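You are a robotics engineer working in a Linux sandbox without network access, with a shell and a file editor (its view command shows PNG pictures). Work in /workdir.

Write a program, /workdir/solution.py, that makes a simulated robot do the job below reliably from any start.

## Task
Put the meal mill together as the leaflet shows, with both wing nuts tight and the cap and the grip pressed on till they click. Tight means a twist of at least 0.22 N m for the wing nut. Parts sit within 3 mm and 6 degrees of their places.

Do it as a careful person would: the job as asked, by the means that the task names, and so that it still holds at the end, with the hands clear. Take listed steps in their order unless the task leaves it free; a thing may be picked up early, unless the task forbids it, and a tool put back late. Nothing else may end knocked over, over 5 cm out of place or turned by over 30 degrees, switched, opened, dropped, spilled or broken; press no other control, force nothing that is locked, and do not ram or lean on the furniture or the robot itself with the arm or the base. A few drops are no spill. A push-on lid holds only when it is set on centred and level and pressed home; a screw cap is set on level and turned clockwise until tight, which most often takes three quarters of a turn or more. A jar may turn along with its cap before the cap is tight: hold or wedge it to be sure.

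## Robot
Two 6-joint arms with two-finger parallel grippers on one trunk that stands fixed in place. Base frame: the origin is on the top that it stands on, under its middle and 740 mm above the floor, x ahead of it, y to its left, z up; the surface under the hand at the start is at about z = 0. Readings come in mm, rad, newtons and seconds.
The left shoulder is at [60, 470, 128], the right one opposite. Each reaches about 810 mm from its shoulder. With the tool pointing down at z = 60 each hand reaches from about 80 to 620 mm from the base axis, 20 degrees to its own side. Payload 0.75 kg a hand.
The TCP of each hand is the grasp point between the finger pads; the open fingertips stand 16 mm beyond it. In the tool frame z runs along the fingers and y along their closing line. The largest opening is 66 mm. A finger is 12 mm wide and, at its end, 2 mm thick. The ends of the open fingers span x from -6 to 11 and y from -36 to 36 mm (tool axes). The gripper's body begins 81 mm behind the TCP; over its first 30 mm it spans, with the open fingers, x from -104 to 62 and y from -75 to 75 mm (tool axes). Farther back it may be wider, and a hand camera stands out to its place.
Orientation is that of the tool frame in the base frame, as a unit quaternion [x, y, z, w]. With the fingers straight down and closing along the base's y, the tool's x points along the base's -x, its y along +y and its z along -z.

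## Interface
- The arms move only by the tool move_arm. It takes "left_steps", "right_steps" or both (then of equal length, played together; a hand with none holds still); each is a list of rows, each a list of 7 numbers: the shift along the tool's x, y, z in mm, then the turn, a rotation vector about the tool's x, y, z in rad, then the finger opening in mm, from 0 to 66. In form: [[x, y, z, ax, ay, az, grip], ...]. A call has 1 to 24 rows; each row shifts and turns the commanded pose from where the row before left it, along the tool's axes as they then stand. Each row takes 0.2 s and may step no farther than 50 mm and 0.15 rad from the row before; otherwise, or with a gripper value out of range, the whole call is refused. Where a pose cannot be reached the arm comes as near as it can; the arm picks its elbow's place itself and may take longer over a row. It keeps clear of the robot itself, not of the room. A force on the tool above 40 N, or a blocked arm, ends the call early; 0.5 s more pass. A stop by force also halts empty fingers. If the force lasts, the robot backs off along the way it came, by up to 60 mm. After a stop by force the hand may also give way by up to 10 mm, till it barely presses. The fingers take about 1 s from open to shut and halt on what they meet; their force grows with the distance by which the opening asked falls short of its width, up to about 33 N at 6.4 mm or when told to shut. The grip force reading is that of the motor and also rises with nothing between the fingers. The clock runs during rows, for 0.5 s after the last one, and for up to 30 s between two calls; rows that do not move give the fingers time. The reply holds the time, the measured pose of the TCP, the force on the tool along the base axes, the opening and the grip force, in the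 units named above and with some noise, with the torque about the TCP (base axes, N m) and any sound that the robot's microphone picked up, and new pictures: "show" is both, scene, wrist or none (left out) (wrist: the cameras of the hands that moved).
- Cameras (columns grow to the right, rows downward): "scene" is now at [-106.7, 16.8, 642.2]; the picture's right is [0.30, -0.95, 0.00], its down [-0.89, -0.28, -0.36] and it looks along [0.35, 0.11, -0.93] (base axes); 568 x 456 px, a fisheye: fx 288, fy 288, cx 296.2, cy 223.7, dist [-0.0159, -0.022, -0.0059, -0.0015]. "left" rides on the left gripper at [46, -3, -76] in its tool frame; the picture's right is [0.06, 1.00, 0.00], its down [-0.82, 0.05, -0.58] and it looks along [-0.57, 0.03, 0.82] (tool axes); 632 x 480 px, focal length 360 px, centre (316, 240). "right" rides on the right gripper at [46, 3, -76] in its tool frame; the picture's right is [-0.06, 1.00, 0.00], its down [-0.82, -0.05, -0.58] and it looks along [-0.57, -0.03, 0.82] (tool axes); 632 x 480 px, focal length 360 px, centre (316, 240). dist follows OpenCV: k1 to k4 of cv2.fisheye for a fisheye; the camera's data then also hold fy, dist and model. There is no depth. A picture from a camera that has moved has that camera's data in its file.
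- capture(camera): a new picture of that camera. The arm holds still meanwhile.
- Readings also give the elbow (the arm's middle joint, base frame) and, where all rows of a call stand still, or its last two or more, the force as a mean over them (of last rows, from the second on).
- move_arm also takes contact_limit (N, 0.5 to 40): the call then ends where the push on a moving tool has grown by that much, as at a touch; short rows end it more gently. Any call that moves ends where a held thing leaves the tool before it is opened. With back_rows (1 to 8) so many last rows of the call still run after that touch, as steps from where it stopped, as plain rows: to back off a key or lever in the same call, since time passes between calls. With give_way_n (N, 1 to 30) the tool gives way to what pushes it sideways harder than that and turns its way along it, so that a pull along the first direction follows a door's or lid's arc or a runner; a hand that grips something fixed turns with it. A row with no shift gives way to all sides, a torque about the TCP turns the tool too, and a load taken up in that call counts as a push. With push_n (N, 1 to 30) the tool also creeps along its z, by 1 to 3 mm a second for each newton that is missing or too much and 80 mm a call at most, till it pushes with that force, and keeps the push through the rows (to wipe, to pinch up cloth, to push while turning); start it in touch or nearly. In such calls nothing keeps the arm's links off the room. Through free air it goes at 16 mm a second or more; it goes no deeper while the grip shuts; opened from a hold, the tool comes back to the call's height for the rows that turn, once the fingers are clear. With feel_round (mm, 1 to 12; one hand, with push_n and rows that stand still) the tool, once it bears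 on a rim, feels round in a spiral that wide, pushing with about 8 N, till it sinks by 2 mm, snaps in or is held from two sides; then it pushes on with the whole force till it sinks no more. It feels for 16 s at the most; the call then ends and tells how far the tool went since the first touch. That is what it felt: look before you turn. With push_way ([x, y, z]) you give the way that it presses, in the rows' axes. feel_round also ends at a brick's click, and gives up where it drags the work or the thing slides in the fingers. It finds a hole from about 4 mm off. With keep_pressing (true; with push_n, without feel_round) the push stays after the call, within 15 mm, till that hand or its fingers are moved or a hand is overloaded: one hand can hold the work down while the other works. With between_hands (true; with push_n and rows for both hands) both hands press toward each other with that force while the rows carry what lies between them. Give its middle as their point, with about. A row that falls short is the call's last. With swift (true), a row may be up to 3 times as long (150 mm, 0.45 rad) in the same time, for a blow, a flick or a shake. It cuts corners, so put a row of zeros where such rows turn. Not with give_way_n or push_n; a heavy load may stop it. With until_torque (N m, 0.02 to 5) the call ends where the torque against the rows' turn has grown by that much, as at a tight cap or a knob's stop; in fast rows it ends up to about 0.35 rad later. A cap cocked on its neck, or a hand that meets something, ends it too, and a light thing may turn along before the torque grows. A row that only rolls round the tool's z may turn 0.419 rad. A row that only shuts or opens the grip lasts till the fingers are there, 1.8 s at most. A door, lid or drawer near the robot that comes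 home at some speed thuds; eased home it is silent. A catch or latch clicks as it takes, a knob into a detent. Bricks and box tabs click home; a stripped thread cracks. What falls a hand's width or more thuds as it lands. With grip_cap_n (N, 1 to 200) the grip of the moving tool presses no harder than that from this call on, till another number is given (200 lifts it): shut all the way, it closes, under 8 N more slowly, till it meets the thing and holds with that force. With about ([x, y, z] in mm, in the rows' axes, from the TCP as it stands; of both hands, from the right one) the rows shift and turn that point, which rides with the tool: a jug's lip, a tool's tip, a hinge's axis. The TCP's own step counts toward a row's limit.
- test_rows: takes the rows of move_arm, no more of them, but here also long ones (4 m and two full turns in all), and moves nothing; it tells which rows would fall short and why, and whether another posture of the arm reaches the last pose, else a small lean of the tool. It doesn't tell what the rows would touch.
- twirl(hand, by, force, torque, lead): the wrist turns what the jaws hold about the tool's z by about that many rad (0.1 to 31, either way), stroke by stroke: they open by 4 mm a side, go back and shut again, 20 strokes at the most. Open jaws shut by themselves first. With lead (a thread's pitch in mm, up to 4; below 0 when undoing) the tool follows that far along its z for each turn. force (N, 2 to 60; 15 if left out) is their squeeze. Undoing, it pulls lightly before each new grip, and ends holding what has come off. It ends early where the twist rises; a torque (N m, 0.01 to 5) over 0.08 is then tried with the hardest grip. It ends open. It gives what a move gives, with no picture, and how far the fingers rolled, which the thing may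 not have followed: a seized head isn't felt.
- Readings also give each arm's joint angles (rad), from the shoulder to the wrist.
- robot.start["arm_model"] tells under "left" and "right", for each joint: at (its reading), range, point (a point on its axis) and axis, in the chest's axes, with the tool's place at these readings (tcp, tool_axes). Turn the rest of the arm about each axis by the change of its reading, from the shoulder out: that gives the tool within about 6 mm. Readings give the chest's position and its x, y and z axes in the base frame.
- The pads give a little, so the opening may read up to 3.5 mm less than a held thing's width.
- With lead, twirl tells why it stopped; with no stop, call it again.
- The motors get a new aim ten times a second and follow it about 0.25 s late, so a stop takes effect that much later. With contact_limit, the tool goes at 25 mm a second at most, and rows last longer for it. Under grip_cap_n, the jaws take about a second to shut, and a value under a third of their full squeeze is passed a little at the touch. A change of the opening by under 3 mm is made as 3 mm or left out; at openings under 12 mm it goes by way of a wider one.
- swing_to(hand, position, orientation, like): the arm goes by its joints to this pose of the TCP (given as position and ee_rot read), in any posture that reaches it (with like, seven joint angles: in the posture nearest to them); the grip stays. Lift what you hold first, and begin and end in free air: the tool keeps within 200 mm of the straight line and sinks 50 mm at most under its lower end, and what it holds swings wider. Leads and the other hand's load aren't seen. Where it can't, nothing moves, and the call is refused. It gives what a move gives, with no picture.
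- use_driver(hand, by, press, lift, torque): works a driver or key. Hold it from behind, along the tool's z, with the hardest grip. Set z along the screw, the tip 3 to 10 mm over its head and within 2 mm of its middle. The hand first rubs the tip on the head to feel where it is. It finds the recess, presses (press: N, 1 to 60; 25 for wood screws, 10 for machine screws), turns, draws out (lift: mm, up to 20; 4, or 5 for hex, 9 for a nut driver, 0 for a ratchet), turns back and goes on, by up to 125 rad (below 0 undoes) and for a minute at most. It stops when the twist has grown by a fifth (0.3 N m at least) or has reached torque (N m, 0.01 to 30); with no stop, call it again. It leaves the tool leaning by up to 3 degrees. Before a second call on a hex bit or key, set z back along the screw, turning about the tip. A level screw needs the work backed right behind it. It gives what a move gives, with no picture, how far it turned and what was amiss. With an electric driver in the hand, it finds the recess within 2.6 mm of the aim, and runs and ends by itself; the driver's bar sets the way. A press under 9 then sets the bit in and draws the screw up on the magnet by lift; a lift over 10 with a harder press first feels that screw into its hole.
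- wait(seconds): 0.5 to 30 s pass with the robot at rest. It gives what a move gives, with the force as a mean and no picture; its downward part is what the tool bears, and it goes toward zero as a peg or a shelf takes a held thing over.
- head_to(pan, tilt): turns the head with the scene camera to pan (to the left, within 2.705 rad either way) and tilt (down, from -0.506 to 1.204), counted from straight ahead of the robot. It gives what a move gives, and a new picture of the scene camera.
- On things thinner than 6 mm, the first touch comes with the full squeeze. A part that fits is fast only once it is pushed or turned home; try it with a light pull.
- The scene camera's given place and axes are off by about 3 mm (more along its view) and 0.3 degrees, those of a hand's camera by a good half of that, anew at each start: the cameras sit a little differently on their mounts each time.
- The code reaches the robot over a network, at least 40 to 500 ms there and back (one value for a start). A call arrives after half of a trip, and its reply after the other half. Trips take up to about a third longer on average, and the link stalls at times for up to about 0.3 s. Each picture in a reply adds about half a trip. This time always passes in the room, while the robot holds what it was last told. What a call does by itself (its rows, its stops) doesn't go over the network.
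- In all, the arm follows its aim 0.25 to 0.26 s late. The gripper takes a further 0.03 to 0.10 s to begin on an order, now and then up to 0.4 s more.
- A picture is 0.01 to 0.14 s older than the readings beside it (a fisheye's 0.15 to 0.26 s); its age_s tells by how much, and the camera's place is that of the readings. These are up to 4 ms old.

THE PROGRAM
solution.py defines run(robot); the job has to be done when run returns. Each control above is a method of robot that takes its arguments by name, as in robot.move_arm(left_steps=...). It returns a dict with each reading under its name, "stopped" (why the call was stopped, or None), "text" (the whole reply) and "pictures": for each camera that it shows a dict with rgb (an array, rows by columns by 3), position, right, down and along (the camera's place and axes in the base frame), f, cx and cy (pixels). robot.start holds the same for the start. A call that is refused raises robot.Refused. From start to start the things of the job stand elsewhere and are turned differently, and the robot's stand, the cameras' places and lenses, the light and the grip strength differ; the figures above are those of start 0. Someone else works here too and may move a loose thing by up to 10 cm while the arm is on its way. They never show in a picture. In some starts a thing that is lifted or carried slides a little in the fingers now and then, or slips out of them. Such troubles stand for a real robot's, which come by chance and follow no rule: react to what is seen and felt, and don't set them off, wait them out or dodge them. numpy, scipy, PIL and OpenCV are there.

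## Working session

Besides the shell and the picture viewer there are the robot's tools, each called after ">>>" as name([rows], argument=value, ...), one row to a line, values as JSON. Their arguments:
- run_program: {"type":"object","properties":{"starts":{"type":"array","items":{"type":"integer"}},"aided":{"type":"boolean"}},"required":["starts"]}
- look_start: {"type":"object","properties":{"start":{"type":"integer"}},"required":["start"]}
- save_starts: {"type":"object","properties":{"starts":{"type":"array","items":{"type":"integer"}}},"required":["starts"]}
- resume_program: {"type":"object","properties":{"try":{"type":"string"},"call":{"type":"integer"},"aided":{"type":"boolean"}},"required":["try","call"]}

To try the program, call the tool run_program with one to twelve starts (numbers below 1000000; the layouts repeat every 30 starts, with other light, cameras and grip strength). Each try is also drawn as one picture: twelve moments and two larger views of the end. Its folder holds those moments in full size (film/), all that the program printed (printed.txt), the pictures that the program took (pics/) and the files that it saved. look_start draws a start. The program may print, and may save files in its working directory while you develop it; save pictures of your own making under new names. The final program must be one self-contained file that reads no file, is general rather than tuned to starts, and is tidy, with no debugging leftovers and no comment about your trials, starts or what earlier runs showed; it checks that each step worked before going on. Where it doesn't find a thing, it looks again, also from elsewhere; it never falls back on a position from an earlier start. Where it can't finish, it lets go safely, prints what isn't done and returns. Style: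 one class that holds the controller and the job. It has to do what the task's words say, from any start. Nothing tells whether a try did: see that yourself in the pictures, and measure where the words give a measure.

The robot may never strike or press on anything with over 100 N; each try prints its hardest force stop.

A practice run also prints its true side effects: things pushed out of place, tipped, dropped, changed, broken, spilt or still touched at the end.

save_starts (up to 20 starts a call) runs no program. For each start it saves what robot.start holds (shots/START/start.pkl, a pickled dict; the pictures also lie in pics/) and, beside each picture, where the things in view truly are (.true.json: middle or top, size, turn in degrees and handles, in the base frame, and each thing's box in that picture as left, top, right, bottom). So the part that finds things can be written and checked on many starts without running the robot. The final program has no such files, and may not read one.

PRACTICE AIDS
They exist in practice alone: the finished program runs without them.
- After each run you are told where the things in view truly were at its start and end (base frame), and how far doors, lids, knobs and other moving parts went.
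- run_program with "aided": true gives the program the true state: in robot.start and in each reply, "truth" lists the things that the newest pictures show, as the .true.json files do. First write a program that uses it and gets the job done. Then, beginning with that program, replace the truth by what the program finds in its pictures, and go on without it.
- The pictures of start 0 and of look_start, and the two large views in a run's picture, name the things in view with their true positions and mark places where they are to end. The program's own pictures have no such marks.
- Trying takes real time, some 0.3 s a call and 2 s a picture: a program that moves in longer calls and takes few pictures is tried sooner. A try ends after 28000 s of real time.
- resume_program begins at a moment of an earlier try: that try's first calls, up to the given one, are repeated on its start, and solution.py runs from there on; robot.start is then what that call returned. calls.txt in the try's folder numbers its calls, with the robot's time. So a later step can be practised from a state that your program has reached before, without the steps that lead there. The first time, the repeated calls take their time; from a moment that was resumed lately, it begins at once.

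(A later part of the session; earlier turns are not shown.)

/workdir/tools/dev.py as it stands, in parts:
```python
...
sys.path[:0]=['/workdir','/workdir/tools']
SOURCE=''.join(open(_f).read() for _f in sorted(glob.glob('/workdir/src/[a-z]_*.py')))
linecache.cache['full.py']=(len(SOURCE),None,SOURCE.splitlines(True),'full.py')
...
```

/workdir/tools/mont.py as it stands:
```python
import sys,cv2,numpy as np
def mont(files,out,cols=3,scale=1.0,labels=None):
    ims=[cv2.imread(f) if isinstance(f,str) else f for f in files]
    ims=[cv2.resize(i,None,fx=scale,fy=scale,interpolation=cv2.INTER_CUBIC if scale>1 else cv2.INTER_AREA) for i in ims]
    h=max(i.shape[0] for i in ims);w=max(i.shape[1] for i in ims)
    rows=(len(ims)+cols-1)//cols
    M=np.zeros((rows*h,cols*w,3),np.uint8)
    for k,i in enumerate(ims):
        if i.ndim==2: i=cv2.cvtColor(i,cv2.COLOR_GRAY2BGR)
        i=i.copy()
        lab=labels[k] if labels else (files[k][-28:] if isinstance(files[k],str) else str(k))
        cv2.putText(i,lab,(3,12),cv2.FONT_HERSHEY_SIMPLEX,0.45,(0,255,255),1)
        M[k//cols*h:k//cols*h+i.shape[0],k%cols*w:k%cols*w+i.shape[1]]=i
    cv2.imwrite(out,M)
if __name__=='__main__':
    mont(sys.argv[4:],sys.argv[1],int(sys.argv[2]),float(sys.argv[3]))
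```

```bash
cd /workdir/tools; export OMP_NUM_THREADS=1 OPENBLAS_NUM_THREADS=1; cat plan_test.py; cat mock.py; cat replay.py
```

```text
from devjob import *
class Fake:
    def __init__(s,r): s.start=r;s.n=0
    def test_rows(s,**k): s.n+=1;return {'text':''}
def pitch_of(g): return round(np.degrees(np.arctan2(-g.pose[2,0],-g.pose[2,2])))
def world(s):
    MM=pickle.load(open('/workdir/mills.pkl','rb'));r=pickle.load(open(f'/workdir/shots/{s}/start.pkl','rb'));a=Assembler(Fake(r))
    for arm in a.arms.values(): arm.joints=arm.rest
    a.floor=0.0;a.mill=Record(name='mill',kind=KINDS['mill'],pose=MM[s],seated=True);a.things=[a.mill,new('tin',MM[s]@shift(268,-490))]
    a.things+=from_truth(truth_things(s));return a
def clear(a,t,out,depth=0):
    m=a.plan(t)
    if m is None:
        b=a.blocker(t,None)
        if b is None or depth>1: out.append('STUCK-'+t.name);return False
        if not clear(a,b,out,depth+1): return False
        return clear(a,t,out,depth+1)
    t.pose=m.goal;out.append('[%s]'%t.name);return True
if __name__=='__main__':
  for s in map(int,sys.argv[1:]):
    a=world(s);out=[];t00=time.time()
    for t in a.misplaced(): clear(a,t,out)
    for st in STAGES:
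        l=[t for t in a.things if t.name==st.name and not t.seated]
        if not l: out.append(st.name+':absent');continue
        t=max(l,key=lambda t:t.pose[1,3]*np.sign(st.seat[1,3]));t0=time.time();txt=st.name[:4]+':'
        for k in range(7):
            m=a.plan(t,st)
            if m is None:
                b=a.blocker(t,st)
                if b is not None and clear(a,b,out): continue
                txt+='NONE';t.pose=a.seat_of(st);break
            txt+='%s%d'%(m.hand[0],pitch_of(m.grip))+('d%d'%m.drop if m.drop>2 else '')+('' if m.final else '>')
            t.pose=a.seat_of(st)@m.goal if m.final else m.goal
            if m.final: break
        if st.name=='shaft': t.pose=a.seat_of(st)@rz(-pi/2)
        t.seated=True
        if os.environ.get('V') or 'NONE' in txt or '>' in txt or time.time()-t0>3: out.append(txt+('(%.0fs)'%(time.time()-t0) if time.time()-t0>3 else ''))
    print(s,a.mill.pose[:2,3].round(),' '.join(out),'%.0fs'%(time.time()-t00),'tests',a.robot.n,flush=True)
"a stand-in robot with perfect joints and a fixed picture, to catch exceptions"
from devjob import *
class Mock:
    class Refused(Exception): pass
    def __init__(s,start): s.start=start;s.pose={h:reading_pose(start,h) for h in SIDE};s.open={h:66.0 for h in SIDE};s.a=None;s.width=0
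    def reply(s):
        r=dict(stopped=None,text='',clock=0.0,pictures=s.start['pictures'])
        for h in SIDE:
            r[h+'_position']=s.pose[h][:3,3].tolist();r[h+'_ee_rot']=Rotation.from_matrix(s.pose[h][:3,:3]).as_quat().tolist()
            r[h+'_opening']=s.open[h];r[h+'_moment']=[0,0,0.1];r[h+'_wrist_force']=[0,0,1.0]
        return r
    def move_arm(s,**k):
        for h in SIDE:
            for row in k.get(h+'_steps',[]):
                assert np.isfinite(row).all() and norm(row[:3])<=50 and norm(row[3:6])<=0.15,row
                s.pose[h]=s.pose[h]@nudge(np.array(row[:6]));s.open[h]=max(row[6],s.width) if row[6]==0 else row[6]
        return s.reply()
    def swing_to(s,hand,position,orientation,like):
        s.pose[hand]=shift(*position);s.pose[hand][:3,:3]=Rotation.from_quat(orientation).as_matrix();return s.reply()
    def capture(s,camera): return s.reply()
    def head_to(s,**k): return s.reply()
    def wait(s,**k): return s.reply()
    def test_rows(s,**k): return {'text':''}
class Dev(Logged,Assembler): pass
def mocked(run,ck):
    d=glob.glob('/workdir/runs/%s'%run)[0];s=int(d.split('start')[-1].split('_')[0])
    os.makedirs('/tmp/mock_start%d'%s,exist_ok=True);os.chdir('/tmp/mock_start%d'%s)
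    m=Mock(pickle.load(open(f'/workdir/shots/{s%30}/start.pkl','rb')));a=Dev(m);a.setup();a.out=sys.stdout
    fresh={h:dict(vars(arm)) for h,arm in a.arms.items()}
    vars(a).update(load(f'{d}/ck_{ck}.pkl')['state'])
    for h,arm in a.arms.items():
        for k,v in fresh[h].items(): vars(arm).setdefault(k,v)
        arm.lag=np.zeros(6);arm.aim=m.pose[h]=forward(h,arm.joints)
    a.reply=m.reply();return a,m
"replay.py pattern stages out [module] : replays the logged sights, errors against the truth"
from serr import *
class A(Assembler):
    def look(self,c): return self.V[0]
    def side_views(self,hand,*a):
        for v in self.V[1:]:
            r=[c for c in self.calls if c['n']<v.n][-1]['reply'];self.arms[hand].joints=backward(hand,reading_pose(r,hand));v.other_tool=self.pose_at(hand)
        return self.V[1:]
    def report(self,*a): pass
def true_mill(d):
    t=open(d+'/log.txt').read();m=re.findall(r'mill shaft \[\s*(-?\d+)\s+(-?\d+)\s+150\] y-?\d+ t0',t)
    return shift(*np.round(np.median(np.array(m,float),0)))
LAST=[None,None,None]
def replay(d,st,ns,cls=A):
    a=cls.__new__(cls);vars(a).update(load(d+f'/ck_{st}.pkl')['state']);step=STAGES[st]
    a.calls=pickle.load(open(d+'/calls.pkl','rb'));a.V=V=[load_view(d,n) for n in ns];p0=V[0].pose0
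    a.things=[Record(name=n,kind=KINDS[n],pose=p,seated=s) for n,p,s in V[0].before];a.mill=a.named('mill')
    for arm in a.arms.values(): arm.trim=np.eye(4);arm.load=None
    for v in V: a.arms[v.camera].joints=v.joints;v.pose=a.pose_at(v.camera)@a.arms[v.camera].lens
    h=V[0].camera;arm=a.arms[h];t=min((t for t in a.things if t.name==step.name and not t.seated),key=lambda t:norm(middle_of(t)-p0[:3,3]))
    arm.load=t;prev=None
    for n in range(ns[0]-1,0,-1):
        if os.path.exists(f'{d}/v/{n:04d}.pkl'):
            r=raw(d,n)
            if r['camera']==h: prev=r;break
    after=raw(d,ns[0]);P=min((p for n,p,s in after['after'] if n==step.name and not s),key=lambda p:norm(p[:3,3]-p0[:3,3]))
    arm.held=arm.lens@inv(after['pose'])@P;t.pose=a.pose_at(h)@arm.held
    gate=min(step.gates,key=lambda g:abs(g+7-(a.seat_of(step)-t.pose)[:3,3]@a.way_of(step)))
    focus=placed(a.seat_of(step)@shift(*(-gate*step.seat[:3,:3].T@step.way)),step.nose)
    a.carry=LAST[2] if LAST[0]==(d,st,h) and 0<ns[0]-LAST[1]<16 else None
    t0=time.time();a.sight(h,focus);LAST[:]=(d,st,h),ns[-1],arm.trim;T=V[-1].truth;M=true_mill(d);mid=placed(inv(a.mill.pose),middle_of(t))
    c=[placed(inv(M),x['centre']) for x in (T['things'] if isinstance(T,dict) else T or []) if NAME.get(x['name'],x['name'])==step.name]
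    e=min((mid-x for x in c),key=norm) if c else np.full(3,np.nan)
    return a,t,e,time.time()-t0
if __name__=='__main__':
    cls=A
    if len(sys.argv)>4: exec(open(sys.argv[4]).read())
    want=eval(sys.argv[2]);out=[]
    for d,st,pitch,ns,fit in sights(sys.argv[1]):
        if st in want and len(ns)>1 and st>1:
            try: a,t,e,dt=replay(d,st,ns,cls)
            except Exception as x: print('ERR',d,ns,repr(x));continue
            out.append((d.split('/')[-1],st,pitch,ns,t.fit,e,dt,step_of(a.arms[a.V[0].camera].trim)))
            pickle.dump(out,open(sys.argv[3],'wb'))
```

```bash
cd /workdir; cat src/g_work.py
```

```text
    # ---------------------------------------------------------------------- handling

    def track(self, hand):
        """Finds, in a picture by the hand's own camera, how its load lies in the fingers. Returns the view."""
        arm, tool, view = self.arms[hand], self.pose_at(hand), self.look(hand)
        load, sigma, pinch = arm.load, (1.5, 0.5, 1.5, 0.02, 0.06, 0.03), tool @ PINCH
        load.pose = tool @ arm.held
        screens = [joined(self.seated_parts())]
        improve([view], load, sigma, pinch, hops_for(load.kind, (0, 2.5), (2, 2.5), (4, 0.1)), screens)
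        if load.fit < 0.6:
            find_slid([view], load, pinch, sigma, screens)
        arm.held = inv(tool) @ load.pose
        return view

    def check_hold(self, hand):
        """Looks how far the load has shifted in the fingers and, if that is much, notes its new place."""
        arm = self.arms[hand]
        held, kind = arm.held, arm.load.kind
        self.track(hand)
        moved = norm(placed(arm.held, kind.cloud) - placed(held, kind.cloud), axis=1).mean()
        self.report('   hold moved %.1f' % moved, arm.load, self.pose_at(hand) @ held)
        if moved < 2 + kind.radius / 50:
            arm.held, arm.load.pose = held, self.pose_at(hand) @ held

    def side_views(self, hand, target, count):
        """Pictures of the work by the other hand, from sides well apart and clear of this hand's later poses."""
        arm, views = self.arms[hand], []
        own = unit(target - (self.pose_at(hand) @ arm.lens)[:3, 3])
        keep_off = [self.arm_cloud(hand, q) for q in self.joints_for(hand, np.array(arm.later)) if joint_room(q) > -0.5]

        def cost_of(rays):
            alike = sum((unit(rays[:, :2]) @ unit(view.pose[:2, 2])) ** 2 for view in views)
            return (4 * alike + (unit(rays) @ own) ** 2 + norm(rays, axis=1) / 150 + abs(unit(rays)[:, 2])
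                    + self.random.uniform(0, 0.15, len(rays)))

        for _ in range(count):
            if self.face(OTHER[hand], target, 22, (180, 220, 270, 330), (8, 18, 30, 42), cost_of, keep_off, 90):
                views.append(self.look(OTHER[hand]))
                views[-1].other_tool = self.pose_at(hand)
        return views

    def seated_parts(self, *without):
        return [thing for thing in self.things if thing.seated and not any(thing is other for other in without)]

    def turning_parts(self):
        """What can turn and lean on the mill: the shaft, or later the crank, and then what rides on it."""
        names = ('crank', 'grip') if self.is_seated('crank') else ('shaft', 'cone burr', 'worm', 'setting ring')
        return [thing for name in names for thing in self.all_named(name) if thing.seated]

    def move_turning(self, pose):
        """Notes a new pose of the first turning part, for those on it too."""
        parts = self.turning_parts()
        change = pose @ inv(parts[0].pose)
        for part in parts:
            part.pose = change @ part.pose

    def right_turning(self):
        """Takes the shaft to stand in the middle of its bearing and of the bridge, and the crank to hang on it."""
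        for first in self.turning_parts()[:1]:
            foot = self.mill.pose @ STAGES[1].seat
            x, y, z = placed(inv(foot), self.named('bridge').pose[:3, 3]) if self.is_seated('bridge') else (0, 0, 1)
            pose = foot @ nudge([0, 0, 0, -y / z, x / z, 0]) @ rz(heading_of(inv(foot) @ first.pose))
            self.move_turning(pose @ CRANK_STAGE.seat @ DROOP if first.name == 'crank' else pose)

    def fit_turning(self, views, group, screens):
        """Fits the turning parts, joined as a group, to the views. Returns the freedom that they have."""
        if self.is_seated('crank'):
            pivot, sigma, kind = group.pose, (0.5, 0.5, 0.7, 0.03, 0.03, 0.1), KINDS['crank']
            hub = shift(*pivot[:3, 3])
            group.pose = max(hub @ rz(np.arange(-0.9, 0.91, 0.03)) @ inv(hub) @ pivot,
                             key=lambda pose: match(views, kind, pose, 5))
            pivot, hops = group.pose, hops_for(kind, (3, 0.04), (4, 0.03), (5, 0.025))
        else:
            lean = 0.004 if self.is_seated('bush') else 0.03
            headings = [np.arctan2(*view.pose[1::-1, 2]) for view in views[1:] or views]
            leans = (lean, lean if abs(np.sin(headings[0] - headings[-1])) > 0.4 else 0.0007)
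            pivot, sigma = shift(*placed(group.pose, (0, 0, 15))) @ rz(headings[0]), (0.1, 0.1, 0.5, *leans, 0.1)
            hops = hops_for(KINDS['shaft'], *((3 + i, size * leans[i]) for size in (1.5, 0.7) for i in (0, 1)))
        freedom = loose(group, sigma, pivot)
        improve(views, group, sigma, pivot, hops, screens)
        return freedom

    def register(self, views, focus, thing):
        """Fits the cameras and the turning parts to pictures of the mill near a point.

        Returns the seated parts other than thing, joined in groups.
        """
        self.right_turning()
        turning = self.turning_parts()
        screens = [thing] * all(thing is not part for part in turning)
        groups = [joined(self.seated_parts(thing, *turning))]
        groups += [joined([part for part in turning if part is not thing])] if turning else []
        freedoms = [loose(view, (1, 1, 1, 0.004, 0.004, 0.004), shift(*focus)) for view in views]
        refine(views, groups[:1], freedoms, (6, 4, 3, 2), [*groups[1:], thing], focus)
        if turning:
            freedoms.append(self.fit_turning(views, groups[1], [groups[0], *screens]))
        freedoms = [loose(free.item, free.sigma, free.pivot, free.pivot @ free.rest) for free in freedoms]
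        refine(views, groups, freedoms, (9, 6, 4, 3, 2), screens, focus)
        if turning:
            self.move_turning(groups[1].pose)
            turning[0].fit = groups[1].fit
        return groups

    def sight(self, hand, focus, thing=None, sides=2):
        """Finds the true poses of the tool and of a thing, from pictures of the mill near a point.

        The thing is the hand's load, or else a part that is given. Returns the views.
        """
        arm, laden = self.arms[hand], thing is None
        arm.trim = np.eye(4)
        if laden:
            thing, sigma, own = arm.load, (2, 2, 2, 0.03, 0.03, 0.02), self.track(hand)
        else:
            sigma = (3, 3, 0.3, 0.003, 0.003, 0.02) if thing.name == 'pan' else (1, 1, 3, 0.02, 0.02, 0.1)
            own = self.look(hand)
        read, views = self.pose_at(hand), [own, *self.side_views(hand, focus, sides)]
        groups = self.register(views, focus, thing)
        if laden:
            # The hand creeps while the other one moves, so all is taken back to the time of the first picture.
            for view in views[1:]:
                view.pose = read @ inv(view.other_tool) @ view.pose
            thing.pose = own.pose @ inv(arm.lens) @ arm.held
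            offset = best_offset(views[1:], thing, groups)
            thing.pose, own.pose = offset @ thing.pose, offset @ own.pose
        free = loose(thing, sigma, shift(*middle_of(thing)))
        improve(views, thing, sigma, free.pivot, hops_for(thing.kind, (0, 2.5), (1, 2.5), (2, 2.5)), groups)
        tool = own.pose @ inv(arm.lens)
        if laden and thing.fit < 0.5 and find_slid(views[::-1], thing, tool @ PINCH, sigma, groups):
            arm.held, free = inv(tool) @ thing.pose, loose(thing, sigma, shift(*middle_of(thing)))
        freedoms = [loose(own, (1.5, 1.5, 1.5, 0.004, 0.004, 0.004), shift(*focus)),
                    loose(thing, sigma, free.pivot, free.pivot @ free.rest)]
        refine(views, [*groups, thing], freedoms, (9, 6, 4, 3, 2, 2), focus=focus)
        arm.trim = inv(read) @ (thing.pose @ inv(arm.held) if laden else own.pose @ inv(arm.lens))
        if laden:
            thing.pose = self.pose_at(hand) @ arm.held
        return views

    def grasp(self, thing, hand, grip):
        """Closes the hand, which stands before a part, on it. Returns whether it holds it."""
        arm, goal = self.arms[hand], thing.pose @ grip.pose
        self.straight(hand, goal @ shift(z=-12), 7)
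        self.straight(hand, goal, 4)
        if self.error_from(hand, goal, goal[:3, 2]) > 1.5:
            self.settle(hand, goal, goal[:3, 2], tolerance=1.2, tries=2)
        if grip.dip:
            self.open_to(hand, grip.width + 7)
            self.straight(hand, goal @ shift(z=grip.dip), 1.5, touching=True, onward=True)
            self.follow(hand, [arm.joints], touching=True)
        self.report('grasp', Record(pose=self.pose_at(hand)), goal)
        self.open_to(hand, 0)
        if abs(arm.opening + 1.5 - grip.width) > 3 + grip.width / 8:
            self.report('bad width %.1f' % arm.opening, thing, thing.pose)
            self.release(hand, grip)
            return False
        arm.held = inv(self.pose_at(hand)) @ thing.pose
        arm.held[1, 3] = inv(grip.pose)[1, 3]
        arm.load, arm.width = thing, arm.opening
        return True

    def pick(self, thing, move):
        """Takes a part up from where it rests. Returns whether the hand holds it."""
        hand, grip = move.hand, move.grip
        thing.pose = thing.pose @ move.turn
        self.park(OTHER[hand])
        poses = [thing.pose @ grip.pose @ shift(z=-back) for back in (0, 20, 32, grip.run_up)]
        openings = np.minimum(grip.width + np.array([32, 22, 14]), FULL_OPENING)
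        gaps = [min(7, self.least_gap(hand, poses, self.fixtures([thing]), opening)) for opening in openings]
        self.open_to(hand, next(opening for opening, room in zip(openings, gaps) if room > gaps[-1] - 0.3))
        if not self.travel(hand, self.joints_for(hand, poses[-1])):
            return False
        self.straight(hand, poses[2])
        view, before = self.look(hand), thing.pose
        locate([view], thing, [before], 4, (1.5, 1.5, 0.7, 0.004, 0.004, 0.03), level=False)
        self.report('pre-grasp', thing, before)
        if thing.score < 0.25:
            thing.pose = before
            self.straight(hand, poses[-1])
            return False
        move.origin = thing.pose
        if not self.grasp(thing, hand, grip):
            return False
        self.straight(hand, shift(z=35) @ self.pose_at(hand), 6)
        before = thing.pose
        self.track(hand)
        self.report('in hand', thing, before)
        slid = norm(middle_of(thing) - placed(before, thing.kind.middle))
        if thing.name != 'shaft' and thing.fit < 0.48 + 0.12 * (slid > 7) - 0.07 * self.doubts[thing.name]:
            self.doubts[thing.name] += 1
            self.lower(move, move.origin)
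            return False
        return True

    def release(self, hand, grip):
        """Lets go and backs away."""
        self.arms[hand].load = None
        self.open_to(hand, grip.width + 9)
        self.straight(hand, self.pose_at(hand) @ shift(z=15 - grip.run_up))

    def lower(self, move, place):
        """Lowers the load, which is over a resting pose, till it touches down, and lets go of it."""
        hand, arm = move.hand, self.arms[move.hand]
        thing, goal, usual = arm.load, place @ inv(arm.held), place @ move.grip.pose
        if thing.fit < 0.5 or not self.least_gap(hand, [shift(z=2) @ goal], self.fixtures([thing]), arm.width):
            lowest = [placed(pose, thing.kind.mesh.corners)[:, 2].min() for pose in (place, usual @ arm.held)]
            goal = shift(z=np.clip(lowest[0] - lowest[1], 0, 15)) @ usual
        self.straight(hand, shift(z=10) @ goal, 7)
        self.straight(hand, shift(z=-0.5) @ goal, 3, touching=True)
        self.report('set down', thing, place)
        self.release(hand, move.grip)
        thing.pose = place

    def set_down(self, move, place):
        """Carries the load to a resting pose and leaves it there. Returns whether it got there."""
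        if not self.travel(move.hand, self.joints_for(move.hand, shift(z=40) @ place @ move.grip.pose)):
            return False
        self.track(move.hand)
        self.lower(move, place)
        return True

    def put_away(self, move):
        """Sets the load down at a free spot, or else where it came from."""
        hand, thing, grip = move.hand, self.arms[move.hand].load, move.grip
        turns, points = rz(np.arange(thing.kind.order) * 2 * pi / thing.kind.order), self.fixtures([thing])
        places = np.concatenate([[move.origin], *(place @ turns for place in self.free_places(thing))])
        costs = self.first_costs(hand, (places @ grip.pose)[None], [grip], (0, 0, 40))[0] + (places[:, 2, 2] < 0.9)
        chosen = (places[i] for i in np.argsort(costs)[:200] if i and costs[i] < np.inf
                  and self.table_cost(hand, thing.kind, places[i], grip, points) < 1)
        if not any(self.set_down(move, place) for place in (*islice(chosen, 3), move.origin)):
            raise RuntimeError(f'there is no way to put the {thing.name} down')

    def shove(self, thing):
        """Pushes a small part that no grip can take a little way over the table, to where there is more room."""
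        points, own = self.fixtures([thing]), placed(thing.pose, thing.kind.cloud).astype(np.float32)
        middle, level = middle_of(thing), own[:, 2].min()
        near = cKDTree(points[abs(points[:, 2] - level - 44) < 40, :2])
        ways = sorted(circle(1, 0, 36), key=lambda way: -sum(near.query((own + far * way)[:, :2])[0].min()
                                                             for far in (15, 40)))
        for way, hand, lean, roll in product(ways, SIDE, (0, -16, 16, -32, 32), (0, -45, 45, 90)):
            x, y, _ = middle - (((middle - own) @ way).max() + 12) * way
            spots = np.array([-60 * DOWN, 0 * way, 50 * way]) + (x, y, level + 6.5)
            headings = np.arctan2(*(spots - SHOULDER[hand]).T[1::-1])
            poses = shift(*spots.T) @ pointing(headings, radians(lean)) @ rz(radians(roll)) @ shift(-3, 0, -16)
            if self.least_gap(hand, poses[:2], np.r_[points, own], 8) and self.least_gap(hand, poses[2:], points, 8):
                self.park(OTHER[hand])
                self.open_to(hand, 8)
                if self.travel(hand, self.joints_for(hand, poses[0])):
                    self.straight(hand, poses[1], 6)
                    self.straight(hand, poses[2], 2, touching=True)
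                    self.straight(hand, shift(*(-6 * way - 50 * DOWN)) @ self.pose_at(hand), 6)
                    thing.pose = shift(*(40 * way)) @ thing.pose
                return

    # ----------------------------------------------------------------------- fitting

    def before_seat(self, step, move, distance):
        """The pose of a part on its way, so far before its seat."""
        pose = self.seat_of(step) @ shift(*(-distance * step.seat[:3, :3].T @ step.way)) @ move.goal
        if step.name == 'bridge' and distance > 40:
            pose = shift(*(placed(self.named('shaft').pose, (0, 0, 196)) - self.mill.pose[:3, 3])[:2]) @ pose
        return pose

    def tool_for(self, step, move, distance):
        return self.before_seat(step, move, distance) @ inv(self.arms[move.hand].held)
< truncated lines 265-429 >
...------------------------------------------------- fastening

    def stand_over(self, thing, base, spot, opening, tip=0.0):
        """Brings the fingertips, as upright as can be, over a part on the mill and to a spot in the frame of base.

        The point of the fingertips that is meant lies at x = tip. Returns the hand that stands there, or None.
        """
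        point = placed(base.pose, spot)
        for lean, hand in product(range(0, 41, 2), sorted(SIDE, key=lambda hand: norm(SHOULDER[hand] - point))):
            axes = pointing(np.arctan2(*(point - SHOULDER[hand])[1::-1]), radians(lean)) @ shift(-tip, 0, -16)
            poses = shift(*point) @ shift(z=np.array([0, 32])) @ axes
            if joint_room(self.joints_for(hand, poses)).min() > 0.04:
                break
        else:
            return None
        self.park(OTHER[hand])
        self.arms[hand].order = FULL_OPENING
        if not self.travel(hand, self.joints_for(hand, poses[1])):
            return None
        self.arms[hand].later = [pose @ rz(roll) for pose in poses for roll in np.linspace(-2.8, 2.8, 9)]
        self.sight(hand, point, thing)
        self.open_to(hand, opening)
        goal = shift(*placed(base.pose, spot)) @ axes
        miss = self.settle(hand, goal, tolerance=0.8)
        self.report('over lean %d miss %.1f' % (lean, miss), Record(pose=self.pose_at(hand)), goal)
        if miss > 2.5:
            self.stand_back(hand)
            return None
        return hand

    def stand_back(self, hand):
        self.straight(hand, shift(z=32) @ self.pose_at(hand))
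        self.open_to(hand, FULL_OPENING)

    def rolled(self, hand):
        """The angle of the last joint, clockwise from above."""
        return SIDE[hand] * self.arms[hand].joints[5]

    def roll(self, hand, angle, pace=0.14, ease=0.0, **options):
        """Turns the last joint to an angle. Returns whether it got there.

        The other joints are meanwhile taken back towards their stance, by the share ease.
        """
        arm = self.arms[hand]
        first = backward(hand, arm.aim)
        change = np.append(ease * (arm.stance - arm.joints)[:5].clip(-0.02, 0.02), SIDE[hand] * angle - first[5])
        path = np.linspace(first, first + change, int(abs(change).max() / pace) + 2)[1:]
        return self.send(hand, forward(hand, path), **options)

    def twist(self, hand):
        """The torque with which the work resists a clockwise turn."""
        return -np.dot(self.reply[hand + '_moment'], forward(hand, self.arms[hand].joints)[:3, 2])

    def find_wings(self, hand, nut):
        """Finds how a nut under the hand is turned. Returns the roll at which the fingers fit between its wings."""
        seen = Record(**vars(nut))
        locate([self.look(hand)], seen, nut.pose @ rz(np.arange(0, pi, 0.15)), 3, (1, 1, 1.5, 0.01, 0.01, 0.1),
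               level=False)
        self.report('wings', seen, nut.pose)
        if seen.fit > 0.35:
            self.note_turn(nut, pi / 2 - (heading_of(inv(nut.pose) @ seen.pose) + pi / 2) % pi)
        x, y = (inv(self.pose_at(hand)) @ nut.pose)[:2, 1]
        return (self.rolled(hand) + np.arctan2(y, x) + ROLL_RANGE) % pi - ROLL_RANGE

    def note_turn(self, nut, turn):
        """Notes that a nut has gone on down its thread by this angle."""
        nut.pose, nut.turned = nut.pose @ rz(-turn), nut.turned + turn
        nut.pose[2, 3] = max(BRIDGE_TOP, nut.pose[2, 3] - THREAD_PITCH * turn / (2 * pi))

    def stroke(self, hand, last):
        """Rolls the hand on to an angle, in small steps where the twist rises. Returns the twists felt in those."""
        twists = []
        for _ in range(3):
            if self.roll(hand, last, 0.07, until_torque=0.16):
                break
            for angle in np.arange(self.rolled(hand), last + 0.1, 0.025)[:24]:
                self.roll(hand, angle)
                twists.append(self.twist(hand))
                if is_tight(twists):
                    return twists
        return twists

    def screw(self, nut, most):
        """Runs a wing nut down its post, with the fingers as a fork between its wings.

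        Returns whether it is tight, or has been turned by the angle most.
        """
        side = np.sign(placed(inv(self.mill.pose), nut.pose[:3, 3])[1])
        hand = self.stand_over(nut, self.mill, (0, side * POST, BRIDGE_TOP + 6.5), 50)
        if not hand:
            return False
        arm, twists = self.arms[hand], []
        arm.stance = arm.goal
        for _ in range(20):
            first = self.find_wings(hand, nut)
            self.roll(hand, first, ease=0.7)
            self.open_to(hand, 22)
            if arm.opening < 25:
                twists += self.stroke(hand, min(ROLL_RANGE - 0.1, first + FORK_PLAY + most - nut.turned + 0.2))
                self.note_turn(nut, max(0.0, self.rolled(hand) - first - FORK_PLAY))
                self.report('stroke %.2f..%.2f twist %.2f %s turns %.2f' % (first, self.rolled(hand), self.twist(hand), np.round(twists, 2), nut.turned / 2 / pi), Record(pose=self.pose_at(hand)), self.pose_at(hand, np.append(arm.stance[:5], arm.joints[5])))
                self.roll(hand, self.rolled(hand) - 0.3)
            self.open_to(hand, 50)
            self.peek(hand, nut)
            if is_tight(twists) or nut.turned > most:
                break
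        self.stand_back(hand)
        views = self.sight(hand, middle_of(nut), nut, 1)
        locate(views, nut, nut.pose @ rz(np.arange(0, pi, 0.15)), 4, (0.5, 0.5, 3, 0.02, 0.02, 0.1), level=False)
        self.report('nut %.1f over its bottom' % (nut.pose[2, 3] - BRIDGE_TOP), nut, nut.pose)
        return (is_tight(twists) or nut.turned > most) and nut.pose[2, 3] < BRIDGE_TOP + 3.5

    def fasten(self, nut):
        """Screws a wing nut on. The first stays a little loose till the second is tight, to keep the bridge level."""
        nut.turned = 0.0
        others = [other for other in self.all_named(nut.name) if other.seated and other is not nut]
        if not others:
            self.screw(nut, SNUG_TURN)
        elif not all(any(self.screw(each, np.inf) for _ in range(3)) for each in (nut, *others)):
            raise RuntimeError('a wing nut does not get tight')

    def push_home(self, hand, point, way, travel):
        """Pushes along way with a point of the hand, harder step by step, till there is a click.

        The joints are aimed off by as much as they give under each force, so that the push is a
        straight one. It ends where the hand has gone farther than travel.
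        """
        arm, start = self.arms[hand], self.pose_at(hand)
        force = felt = depth = 0.0
        while not self.clicked and force < 60 and depth < travel:
            force += 3.0 if felt < 35 else 12.0
            joints = self.joints_for(hand, shift(*(depth * way)) @ start)
            give = bending(hand, joints + arm.offsets, point + depth * way, force * way)
            if np.isnan(give).any():
                break
            moved = self.send(hand, [forward(hand, joints + arm.lag + give + JOINT_FRICTION * (give / 0.01).clip(-1, 1))])
            felt, depth = -np.dot(self.reply[hand + '_wrist_force'], way), (self.pose_at(hand) - start)[:3, 3] @ way
            self.report('push %.0f %s' % (force, np.round(self.reply[hand + '_wrist_force'])), Record(pose=self.pose_at(hand)), start)
            if not moved or norm(np.cross((self.pose_at(hand) - start)[:3, 3], way)) > 7:
                break
        arm.way = np.zeros(6)
        self.follow(hand, [arm.joints] * 2, touching=True)

    def press(self, step, thing):
        """Pushes on the top of a part with the closed fingers. Returns whether it has clicked."""
        top = thing.kind.mesh.corners[:, 2].max()
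        hand = self.stand_over(thing, thing, (0, 0, top + 3), 0, 7.5)
        if hand:
            way = self.way_of(step)
            self.straight(hand, shift(*(4 * way)) @ self.pose_at(hand), 2, touching=True, onward=True)
            self.push_home(hand, placed(thing.pose, (0, 0, top)), way, step.click + 6)
            self.stand_back(hand)
            self.seat_error(step, Record(hand=hand, goal=np.eye(4)), thing, 1)
            self.peek(hand, thing)
        return self.clicked

    def square_crank(self):
        """Turns the crank by its grip till it lies along the bridge, as in the leaflet."""
        grip, axis = self.named('grip'), self.mill.pose
        for _ in range(3):
            hand = abs(placed(inv(axis), middle_of(grip))[0]) > 2.5 and self.stand_over(grip, grip, (0, 0, 40), 48, 3.6)
            if not hand:
                break
            x, y, _ = placed(inv(axis), middle_of(grip))
            turns = axis @ rz(np.linspace(0, np.arctan2(-x, -y), int(abs(x) / 2) + 2)) @ inv(axis)
            path = self.joints_for(hand, turns @ self.pose_at(hand))
            if joint_room(path).min() > -JOINT_SPARE:
                self.open_to(hand, 0)
                self.follow(hand, path, touching=True, onward=True)
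                self.open_to(hand, 48)
                self.move_turning(turns[-1] @ self.named('crank').pose)
            self.stand_back(hand)
            self.sight(hand, middle_of(grip), grip, 1)
            self.report('squared from %.1f to %.1f' % (x, placed(inv(axis), middle_of(grip))[0]), grip, grip.pose)

    def check_pan(self):
        """Looks whether the pan, which lies loose in the mill, is still home, and pushes it back if not."""
        step, pan = STAGES[0], self.named('pan')
        seat, points = self.seat_of(step), self.fixtures([pan])
        ways = sorted(((self.seat_cost(hand, step, seat, grip, points)[0] + grip.cost, hand, grip) for hand in SIDE
                       for grip in pan.kind.grips if grip.pose[1, 3] < -25), key=lambda way: way[0])
        for _, hand, grip in [way for way in ways if way[0] < np.inf][:3]:
            arm, move = self.arms[hand], Record(hand=hand, grip=grip, goal=np.eye(4))
            arm.order, arm.later = grip.width + 14, [seat @ grip.pose]
            self.park(OTHER[hand])
            if self.travel(hand, self.joints_for(hand, pan.pose @ grip.pose @ shift(z=15 - grip.run_up))):
                pan.seated = False
                error = self.seat_error(step, move, pan, 1)
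                pan.seated = True
                if error < 2 or pan.fit < 0.45:
                    break
                if self.grasp(pan, hand, grip):
                    with suppress(InterruptedError):
                        self.advance(step, move, -step.beyond, 5)
                    self.release(hand, grip)
        pan.pose, self.jolted = seat, False

    # ----------------------------------------------------------------------- the job

    def fetch(self, step):
        """A loose part for a stage, just seen from near."""
        side, searches = np.sign(step.seat[1, 3]), 0
        for _ in range(12):
            spare = [thing for thing in self.all_named(step.name) if not thing.seated]
            if not spare:
                self.search(step.name, searches % 2 == 1)
                searches += 1
                continue
            thing = max(spare, key=lambda thing: side * thing.pose[1, 3])
            if self.inspect(thing):
                return thing
        raise RuntimeError(f'the {step.name} is not to be found')

    def handle(self, thing, step=None, depth=0):
        """Makes one move with a part, or with one that is in its way.

        Returns whether the part has come to its seat or, without a stage, to a free spot.
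        """
        move = self.plan(thing, step)
        if move is None:
            blocker = self.blocker(thing, step) if depth < 2 else None
            if blocker is not None and self.inspect(blocker):
                self.handle(blocker, None, depth + 1)
            elif blocker is None and thing.kind.radius < 45:
                self.shove(thing)
            return False
        arm = self.arms[move.hand]
        arm.move = move
        try:
            if self.pick(thing, move):
                if self.insert(step, move) if move.final else self.set_down(move, move.goal):
                    return move.final or not step
                if arm.load is not None:
                    self.put_away(move)
            self.failures.append((move.hand, id(move.grip)))
        except InterruptedError as slip:
            print(slip)
            self.stand_back(move.hand)
            self.recover(thing)
        return False

    def make_room(self):
        """Moves the parts that are in the way to free spots."""
        for _ in range(10):
            misplaced = self.misplaced()
            if not misplaced:
                break
            thing = misplaced[self.random.integers(len(misplaced))]
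            if self.inspect(thing):
                self.handle(thing)
            elif thing.name in self.missing():
                self.search(thing.name, False)

    def fit_part(self, step):
        """Does one stage of the leaflet, or raises a RuntimeError."""
        self.clicked = False
        for _ in range(16):
            if self.jolted and self.is_seated('pan'):
                self.check_pan()
            thing = self.fetch(step)
            if self.handle(thing, step):
                break
        else:
            raise RuntimeError(f'the {step.name} does not go into its place')
        if step.name == 'wing nut':
            self.fasten(thing)
        if step.click and not (self.clicked or any(self.press(step, thing) for _ in range(3))):
            raise RuntimeError(f'the {step.name} does not click')

    def prepare(self):
        """Calibrates the arms and finds all things."""
        if not self.find_mill():
            raise RuntimeError('the mill is not in sight')
        for hand in SIDE:
            self.park(hand)
        self.find_clutter()
        self.find(self.survey(self.calibrate()), ['block', 'board', *self.missing()])
        if self.missing():
            self.search(None, True)

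    def clear_hands(self):
        """Puts down what a hand still holds, and takes both arms away from the mill."""
        for hand, arm in self.arms.items():
            with suppress(RuntimeError, InterruptedError, self.robot.Refused):
                if arm.load is not None:
                    self.put_away(arm.move)
                self.park(hand)

    def run(self):
        """Does the job, or as much of it as can be done in order."""
        to_do = list(STAGES)
        try:
            self.prepare()
            self.make_room()
            while to_do:
                self.fit_part(to_do[0])
                del to_do[0]
            self.square_crank()
            print('The meal mill is put together.')
        except Exception as trouble:
            print(f'Stopped: {trouble}. Not done:', ', '.join(step.name for step in to_do) or 'setting the crank straight')
        if self.mill:
            self.clear_hands()


def run(robot):
    Assembler(robot).run()
```

```bash
cd /workdir; sed -n 262,432p src/g_work.py
```

```text
    def tool_for(self, step, move, distance):
        return self.before_seat(step, move, distance) @ inv(self.arms[move.hand].held)

    def ahead(self, step, move):
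        """How far the load has still to go."""
        return (self.seat_of(step) - self.arms[move.hand].load.pose)[:3, 3] @ self.way_of(step)

    def advance(self, step, move, distance, stride):
        """Moves the load on along its way, a stride at a time, till it falls short. Returns whether it got there."""
        ahead = self.ahead(step, move)
        for target in np.linspace(ahead, distance, int(abs(ahead - distance) / stride) + 2)[1:]:
            self.straight(move.hand, self.tool_for(step, move, target), 2.5, touching=True, onward=True)
            if self.ahead(step, move) - target > 4.5:
                return False
        return True

    def wiggle(self, step, move, radius):
        """Presses the load lightly on what stops it, while it circles and turns a little."""
        hand, share = move.hand, np.linspace(0, 1, 24)
        sway = radius * np.sin(pi * share) * [np.cos(6 * pi * share), np.sin(6 * pi * share)]
        poses = (self.before_seat(step, move, self.ahead(step, move) - 3.5) @ shift(*sway)
                 @ rz(step.slew * np.sin(2 * pi * share)) @ inv(self.arms[hand].held))
        path = self.joints_for(hand, poses)
        if joint_room(path).min() > -JOINT_SPARE:
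            self.follow(hand, path, touching=True, onward=True)

    def astray(self, step, move):
        """How far the load's nose is beside its way."""
        offset = (self.arms[move.hand].load.pose - self.before_seat(step, move, self.ahead(step, move)))[:3]
        return norm(np.cross(offset @ np.append(step.nose, 1), self.way_of(step)))

    def has_room(self, step, move):
        """Whether the hand can get to the seat with the load as it lies in the fingers."""
        hand, arm = move.hand, self.arms[move.hand]
        tools = [self.tool_for(step, move, distance) for distance in (step.entry, step.gates[0], move.drop)]
        path, points = self.joints_for(hand, np.array(tools)), self.fixtures([arm.load])
        return (joint_room(path).min() > -JOINT_SPARE
                and all(self.clearance(hand, q, points, arm.width, enough=2, laden=False) > -2 for q in path))

    def aim_at(self, step, move, gate):
        """Lines the load up, by sight, just before a gate. Returns whether that worked."""
        hand, way, arm = move.hand, self.way_of(step), self.arms[move.hand]
        for attempt in range(4):
            self.sight(hand, placed(self.before_seat(step, move, gate), step.nose))
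            self.report('sighted', arm.load, self.before_seat(step, move, gate + 4))
            if gate != step.gates[0]:
                self.lead_shaft()
            if not self.has_room(step, move):
                return False
            fit = min(arm.load.fit, self.named('crank').fit if step.base == 'crank' else 1)
            error = self.error_from(hand, self.tool_for(step, move, self.ahead(step, move)))
            sure = error < 3 + attempt / 2 and fit > 0.5 - 0.08 * attempt
            miss = self.settle(hand, self.tool_for(step, move, gate + (4 if sure else 7)), way, 4.0)
            self.report('settled %.2f' % miss, arm.load, self.before_seat(step, move, gate + 4))
            if sure:
                return True
        return False

    def lead_shaft(self):
        """Takes it that the part which is threaded on the loose shaft leads it upright."""
        if not self.is_seated('bush'):
            self.right_turning()

    def pass_gate(self, step, move, gate):
        """Leads the load through a gate, and from the last one on to its seat. Returns whether it got there."""
        hand, load, last = move.hand, self.arms[move.hand].load, gate == step.gates[-1]
        past = move.drop + step.click if last else gate - 9
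        for attempt in range(4):
            if gate != step.gates[0] and not attempt:
                self.advance(step, move, gate + 3, 14)
            elif not self.aim_at(step, move, gate):
                break
            for wiggles in range(2):
                if wiggles:
                    self.wiggle(step, move, 1.5 + 0.5 * attempt)
                if self.advance(step, move, max(gate - 9, past - step.beyond), 5) and past < gate - 9:
                    self.advance(step, move, past - step.beyond, 10)
                self.check_hold(hand)
                short = self.ahead(step, move) - past
                self.report('gate %d/%d short %.1f' % (gate, wiggles, short), load, self.before_seat(step, move, gate))
                if short < -5.5 or self.astray(step, move) > 6 or load.fit < 0.25:
                    break
                if short < (4 if past < gate - 9 else min(3, gate - 4 - past)):
                    self.lead_shaft()
                    return True
            back = max(8, gate + 6 - self.ahead(step, move))
            self.straight(hand, shift(*(-back * self.way_of(step))) @ self.pose_at(hand), 3, touching=True)
        return False

    def seat_error(self, step, move, thing, sides):
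        """Finds a part that was let go on the mill. Returns how far it stands off its seat."""
        sigma, screens = (1, 1, 3, 0.02, 0.02, 0.1), self.seated_parts()
        thing.pose = self.before_seat(step, move, 0) @ step.rest
        views = self.sight(move.hand, middle_of(thing), thing, sides)
        best = thing.fit + 0.08, thing.fit, thing.pose
        for distance in range(0, int(step.gates[0]) + 8, 6) if thing.fit < 0.62 else ():
            thing.pose = self.before_seat(step, move, distance) @ step.rest
            if thing.kind.order in (2, 4) and thing.name != 'bridge':
                best_turn(views, thing)
            refine(views, [thing], [loose(thing, sigma)], (9, 5, 3, 2), screens)
            best = max(best, (thing.fit, thing.fit, thing.pose), key=lambda trial: trial[0])
        _, thing.fit, thing.pose = best
        home = self.before_seat(step, move, 0) @ step.rest
        self.report('let go', thing, home)
        return max((home - thing.pose)[:3, 3] @ self.way_of(step), 25 * norm(np.cross(home[:3, 2], thing.pose[:3, 2])))

    def recover(self, thing):
        """Looks on the table for a part that was lost. Returns whether it is found."""
        self.forget(thing)
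        for everywhere in (False, True, False, True):
            self.search(thing.name, everywhere)
            for other in self.all_named(thing.name):
                if not (other.seated or other.sure):
                    self.inspect(other)
            if thing.name not in self.missing() and all(other.sure for other in self.all_named(thing.name)):
                return True
        return False

    def insert(self, step, move):
        """Brings the load to its seat and lets go of it there. Returns whether it sits there."""
        hand, arm = move.hand, self.arms[move.hand]
        thing, first = arm.load, step.gates[0]
        entry = shift(z=30 * step.way[0]) @ self.tool_for(step, move, step.entry)
        if not (self.has_room(step, move) and self.travel(hand, self.joints_for(hand, entry))):
            return False
        self.straight(hand, self.tool_for(step, move, step.entry))
        arm.later = [self.tool_for(step, move, distance) @ shift(z=-back)
                     for distance, back in ((step.entry, 0), (first, 0), (0, 0), (0, move.grip.run_up - 15))]
        if step.entry > first + 40:
            self.sight(hand, middle_of(thing), sides=1)
            self.report('entry', thing, self.before_seat(step, move, step.entry))
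        self.straight(hand, self.tool_for(step, move, first + 11), 5)
        for _ in range(3):
            gates = [gate for gate in step.gates if gate < self.ahead(step, move) + 3] or step.gates[-1:]
            try:
                if not (all(self.pass_gate(step, move, gate) for gate in gates) or step.click and self.clicked):
                    break
                if step.click:
                    self.push_home(hand, middle_of(thing), self.way_of(step), step.click + 6)
            except InterruptedError as slip:
                print(slip)
            self.release(hand, move.grip)
            for sides in (1, 2):
                error = self.seat_error(step, move, thing, sides)
                if thing.fit > 0.55:
                    break
            home = error < max(2.2, move.drop - 1) + step.click
            if step.click and self.clicked:
                thing.fit, home = 1.0, True
            if thing.fit < 0.45 and self.recover(thing):
                return False
            if thing.fit < 0.45:
                if thing.fit < 0.25 or not home:
                    raise RuntimeError(f'the {thing.name} is lost')
                thing.pose = self.before_seat(step, move, 0) @ step.rest
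                self.things.append(thing)
            if home:
                thing.seated = True
                return True
            self.open_to(hand, move.grip.width + 12)
            if not self.grasp(thing, hand, move.grip):
                return False
        self.straight(hand, self.tool_for(step, move, step.entry), 5, touching=True)
        self.straight(hand, entry)
        return False

    # --------------------------------------------------------------------- fastening

    def stand_over(self, thing, base, spot, opening, tip=0.0):
        """Brings the fingertips, as upright as can be, over a part on the mill and to a spot in the frame of base.
```

```bash
cd /workdir/tools; export OMP_NUM_THREADS=1 OPENBLAS_NUM_THREADS=1; (timeout 550 python plan_test.py 0 1 2 3 4 5 6 7 8 9 10 11 12 13 14 > /tmp/pt1.txt 2>&1 &) ; timeout 550 python plan_test.py 15 16 17 18 19 20 21 22 23 24 25 26 27 28 29 > /tmp/pt2.txt 2>&1; sleep 5; cat /tmp/pt1.txt /tmp/pt2.txt
```

```text
0 [340. -27.] cran:l33>r-12 11s tests 0
1 [337.  69.] [cap] pan:r0>r-8 spacer:absent 10s tests 0
2 [345. -30.] [spacer] [wing nut] 10s tests 0
3 [341. -28.] [bush] pan:r-8>r-8 cran:l-24>l-33 12s tests 0
4 [349. -26.] [worm] ring:r0>r54d6 12s tests 0
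5 [342. -26.] [cap] 10s tests 0
6 [290. -79.] [worm] pan:r-12>r-8 wing:l21>l62 13s tests 0
7 [336. -28.] [spacer] [spacer] bush:r140>l-72 cran:r-12>r-12 11s tests 0
8 [ 342. -138.] spac:l0>r0 grip:l-33>r12 10s tests 0
9 [340. -27.] [cone burr] 10s tests 0
10 [342.  69.] [wing nut] 8s tests 0
11 [336. -28.] [worm] wing:l-96>l50 10s tests 0
12 [347. -33.] [wing nut] wing:l-72>l50 12s tests 0
13 [345.  74.] [wing nut] cone:l54d10(3s) worm:r-12>l40 11s tests 0
14 [339. -33.] pan:r0>r-8 wing:l45>l62 cran:r12>r-12 12s tests 0
15 [344.  68.] [ring burr] cran:r0>r-33 cap:absent 10s tests 0
16 [337. -26.] [crank] 9s tests 0
17 [332. -30.] wing:l45>l62 10s tests 0
18 [342.  69.] [crank] cone:l50d13(3s) ring:r-24>l54d6(4s) 13s tests 0
19 [ 332. -131.] spacer:absent grip:l54>r0 11s tests 0
20 [340.  24.] pan:l-24>l-8 9s tests 0
21 [ 346. -134.] [worm] pan:r0>r-8 cone:r46d16(5s) ring:r-33>r54d6(5s) spac:l0>r0 grip:l-33>r0 17s tests 0
22 [344. 173.] pan:r0>l-8 cone:l54d10(4s) brid:r-12>l0 cap:absent 10s tests 0
23 [334. -25.] [ring burr] spac:l-12>r0 12s tests 0
24 [340. -23.] [cone burr] cran:r0>r-12 11s tests 0
25 [291.  23.] [cone burr] cone:r0>l50d13(8s) 15s tests 0
26 [343.  25.] [bush] wing:l-96>l50 11s tests 0
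27 [334.  19.] STUCK-spacer spac:NONE cran:l12>l-24 11s tests 0
28 [349. -32.] STUCK-grip wing:l-84>l50 grip:NONE 13s tests 0
29 [294. -80.] [cone burr] 11s tests 0
```

```bash
cd /workdir/tools; export OMP_NUM_THREADS=1 OPENBLAS_NUM_THREADS=1; grep -n "workdir/src" *.py | head; sed -i "s#glob.glob('/workdir/src/\[a-z\]_\*.py')#glob.glob(os.environ.get('SRC','/workdir/src')+'/[a-z]_*.py')#" dev.py 2>/dev/null; grep -n "SRC" *.py | head -3; (V=1 SRC=/workdir/build/src_036 timeout 500 python plan_test.py 13 18 21 22 25 29 0 3 6 8 > /tmp/pt1.txt 2>&1 &) ; V=1 timeout 500 python plan_test.py 13 18 21 22 25 29 0 3 6 8 > /tmp/pt2.txt 2>&1; sleep 5; cut -c1-150 /tmp/pt1.txt; echo; cut -c1-150 /tmp/pt2.txt
```

```text
build.py:3:src=''.join(open(f).read() for f in sorted(glob.glob('/workdir/src/[a-z]_*.py')))
dev.py:4:SOURCE=''.join(open(_f).read() for _f in sorted(glob.glob('/workdir/src/[a-z]_*.py')))
ed.py:2:    f='/workdir/src/'+f+'.py' if '.' not in f else '/workdir/'+f
ed.py:6:    f='/workdir/src/'+f+'.py' if '.' not in f else '/workdir/'+f
dev.py:4:SOURCE=''.join(open(_f).read() for _f in sorted(glob.glob(os.environ.get('SRC','/workdir/src')+'/[a-z]_*.py')))
13 [345.  74.] [wing nut] pan:r-8 shaf:l0 cone:l50d6 worm:r-12>l40 ring:l54d6 hopp:l0 spac:l-33 spac:l-43 brid:r-40 bush:l47 wing:l47 wing:l24 sett:r-
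18 [342.  69.] [crank] pan:r-8 shaf:l0 cone:l46d16 worm:l40 ring:r-24>l54d6(3s) hopp:l0 spac:l0 spac:l84 brid:l-40 bush:l-44 wing:l47 wing:l47 sett:r-
21 [ 346. -134.] [worm] pan:r0>r-8 shaf:r0 cone:r46d16(3s) worm:r33d6 ring:r-33>r54d6(4s) hopp:r0 spac:l-40 spac:l0>r0 brid:r0 bush:r0 wing:l47 wing:l
22 [344. 173.] pan:r0>l-8 shaf:l0 cone:l46d16(3s) worm:l33d6 ring:l54d6 hopp:l0 spac:l0 spac:l0 brid:r-12>l0 bush:l0 wing:l47 wing:l84 sett:l0 cran:l0
25 [291.  23.] [cone burr] pan:r15 shaf:l12 cone:l50d6 worm:r40 ring:r54d6 hopp:l0 spac:l0 spac:l-44 brid:r-24 bush:l-12 wing:l50 wing:r47 sett:r-40 c
29 [294. -80.] [cone burr] pan:r15 shaf:r24 cone:r50d6 worm:r40 ring:r54d6 hopp:r0 spac:l-40 spac:r-43 brid:r0 bush:r47 wing:l-72 wing:l84 sett:r0 cra
0 [340. -27.] pan:r15 shaf:r24 cone:r50d10 worm:r40 ring:r54d6 hopp:l0 spac:l-33 spac:l-43 brid:r-24 bush:l54 wing:l47 wing:l84 sett:r-40 cran:l33>r-1
3 [341. -28.] [bush] pan:r-8>r-8 shaf:l24 cone:r50d10 worm:r40 ring:r54d6 hopp:l0 spac:l-40 spac:l50 brid:r-24 bush:r46 wing:l84 wing:r-84 sett:r-40 c
6 [290. -79.] [worm] pan:r-12>r-8 shaf:r24 cone:r50d13 worm:r33d6 ring:r54d6 hopp:r0 spac:r-24 spac:l54 brid:r0 bush:l50 wing:l21>l62 wing:l47 sett:r0
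8 [ 342. -138.] pan:r-8 shaf:r0 cone:r50d13 worm:r33d6 ring:r54d6 hopp:r0 spac:l50 spac:l0>r0 brid:r0 bush:l54 wing:l84 wing:r84 sett:r0 cran:r0 grip:

13 [345.  74.] [wing nut] pan:r-8 shaf:l0 cone:l54d10(3s) worm:r-12>l40 ring:l54d6 hopp:l0 spac:l-33 spac:l-12 brid:r-40 bush:r50 wing:l47 wing:l24 se
18 [342.  69.] [crank] pan:r-8 shaf:l0 cone:l50d13 worm:l40 ring:r-24>l54d6(3s) hopp:l0 spac:l0 spac:l84 brid:l-40 bush:l40 wing:l47 wing:l47 sett:r-3
21 [ 346. -134.] [worm] pan:r0>r-8 shaf:r0 cone:r46d16(5s) worm:r33d6 ring:r-33>r54d6(5s) hopp:r0 spac:l-33 spac:l0>r0 brid:r0 bush:r0 wing:l47 wing:l
22 [344. 173.] pan:r0>l-8 shaf:l0 cone:l54d10(4s) worm:l33d6 ring:l54d6 hopp:l0 spac:l0 spac:l0 brid:r-12>l0 bush:l0 wing:l47 wing:l84 sett:l0 cran:l0
25 [291.  23.] [cone burr] pan:r15 shaf:l12 cone:r0>l50d13(8s) worm:r40 ring:r54d6 hopp:l0 spac:l0 spac:l-33 brid:r-24 bush:l-44 wing:l50 wing:r47 set
29 [294. -80.] [cone burr] pan:r15 shaf:r24 cone:r54d13 worm:r40 ring:r54d6 hopp:r0 spac:l-44 spac:r54 brid:r0 bush:l50 wing:l-72 wing:l84 sett:r0 cra
0 [340. -27.] pan:r15 shaf:r24 cone:r54d6 worm:r40 ring:r54d6 hopp:l0 spac:l-33 spac:l54 brid:r-24 bush:l-50 wing:l47 wing:l84 sett:r-44 cran:l33>r-12
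3 [341. -28.] [bush] pan:r-8>r-8 shaf:l24 cone:r54d6 worm:r40 ring:r54d6 hopp:l0 spac:l-40 spac:l50 brid:r-24 bush:l50 wing:l84 wing:r-84 sett:r-44 cr
6 [290. -79.] [worm] pan:r-12>r-8 shaf:r24 cone:r54d13 worm:r33d6 ring:r54d6 hopp:r0 spac:r-24 spac:l54 brid:r0 bush:l50 wing:l21>l62 wing:l47 sett:r0
8 [ 342. -138.] pan:r-8 shaf:r0 cone:r54d16 worm:r33d6 ring:r54d6 hopp:r0 spac:l-40 spac:l0>r0 brid:r0 bush:l54 wing:l84 wing:r84 sett:r0 cran:r0 grip
```

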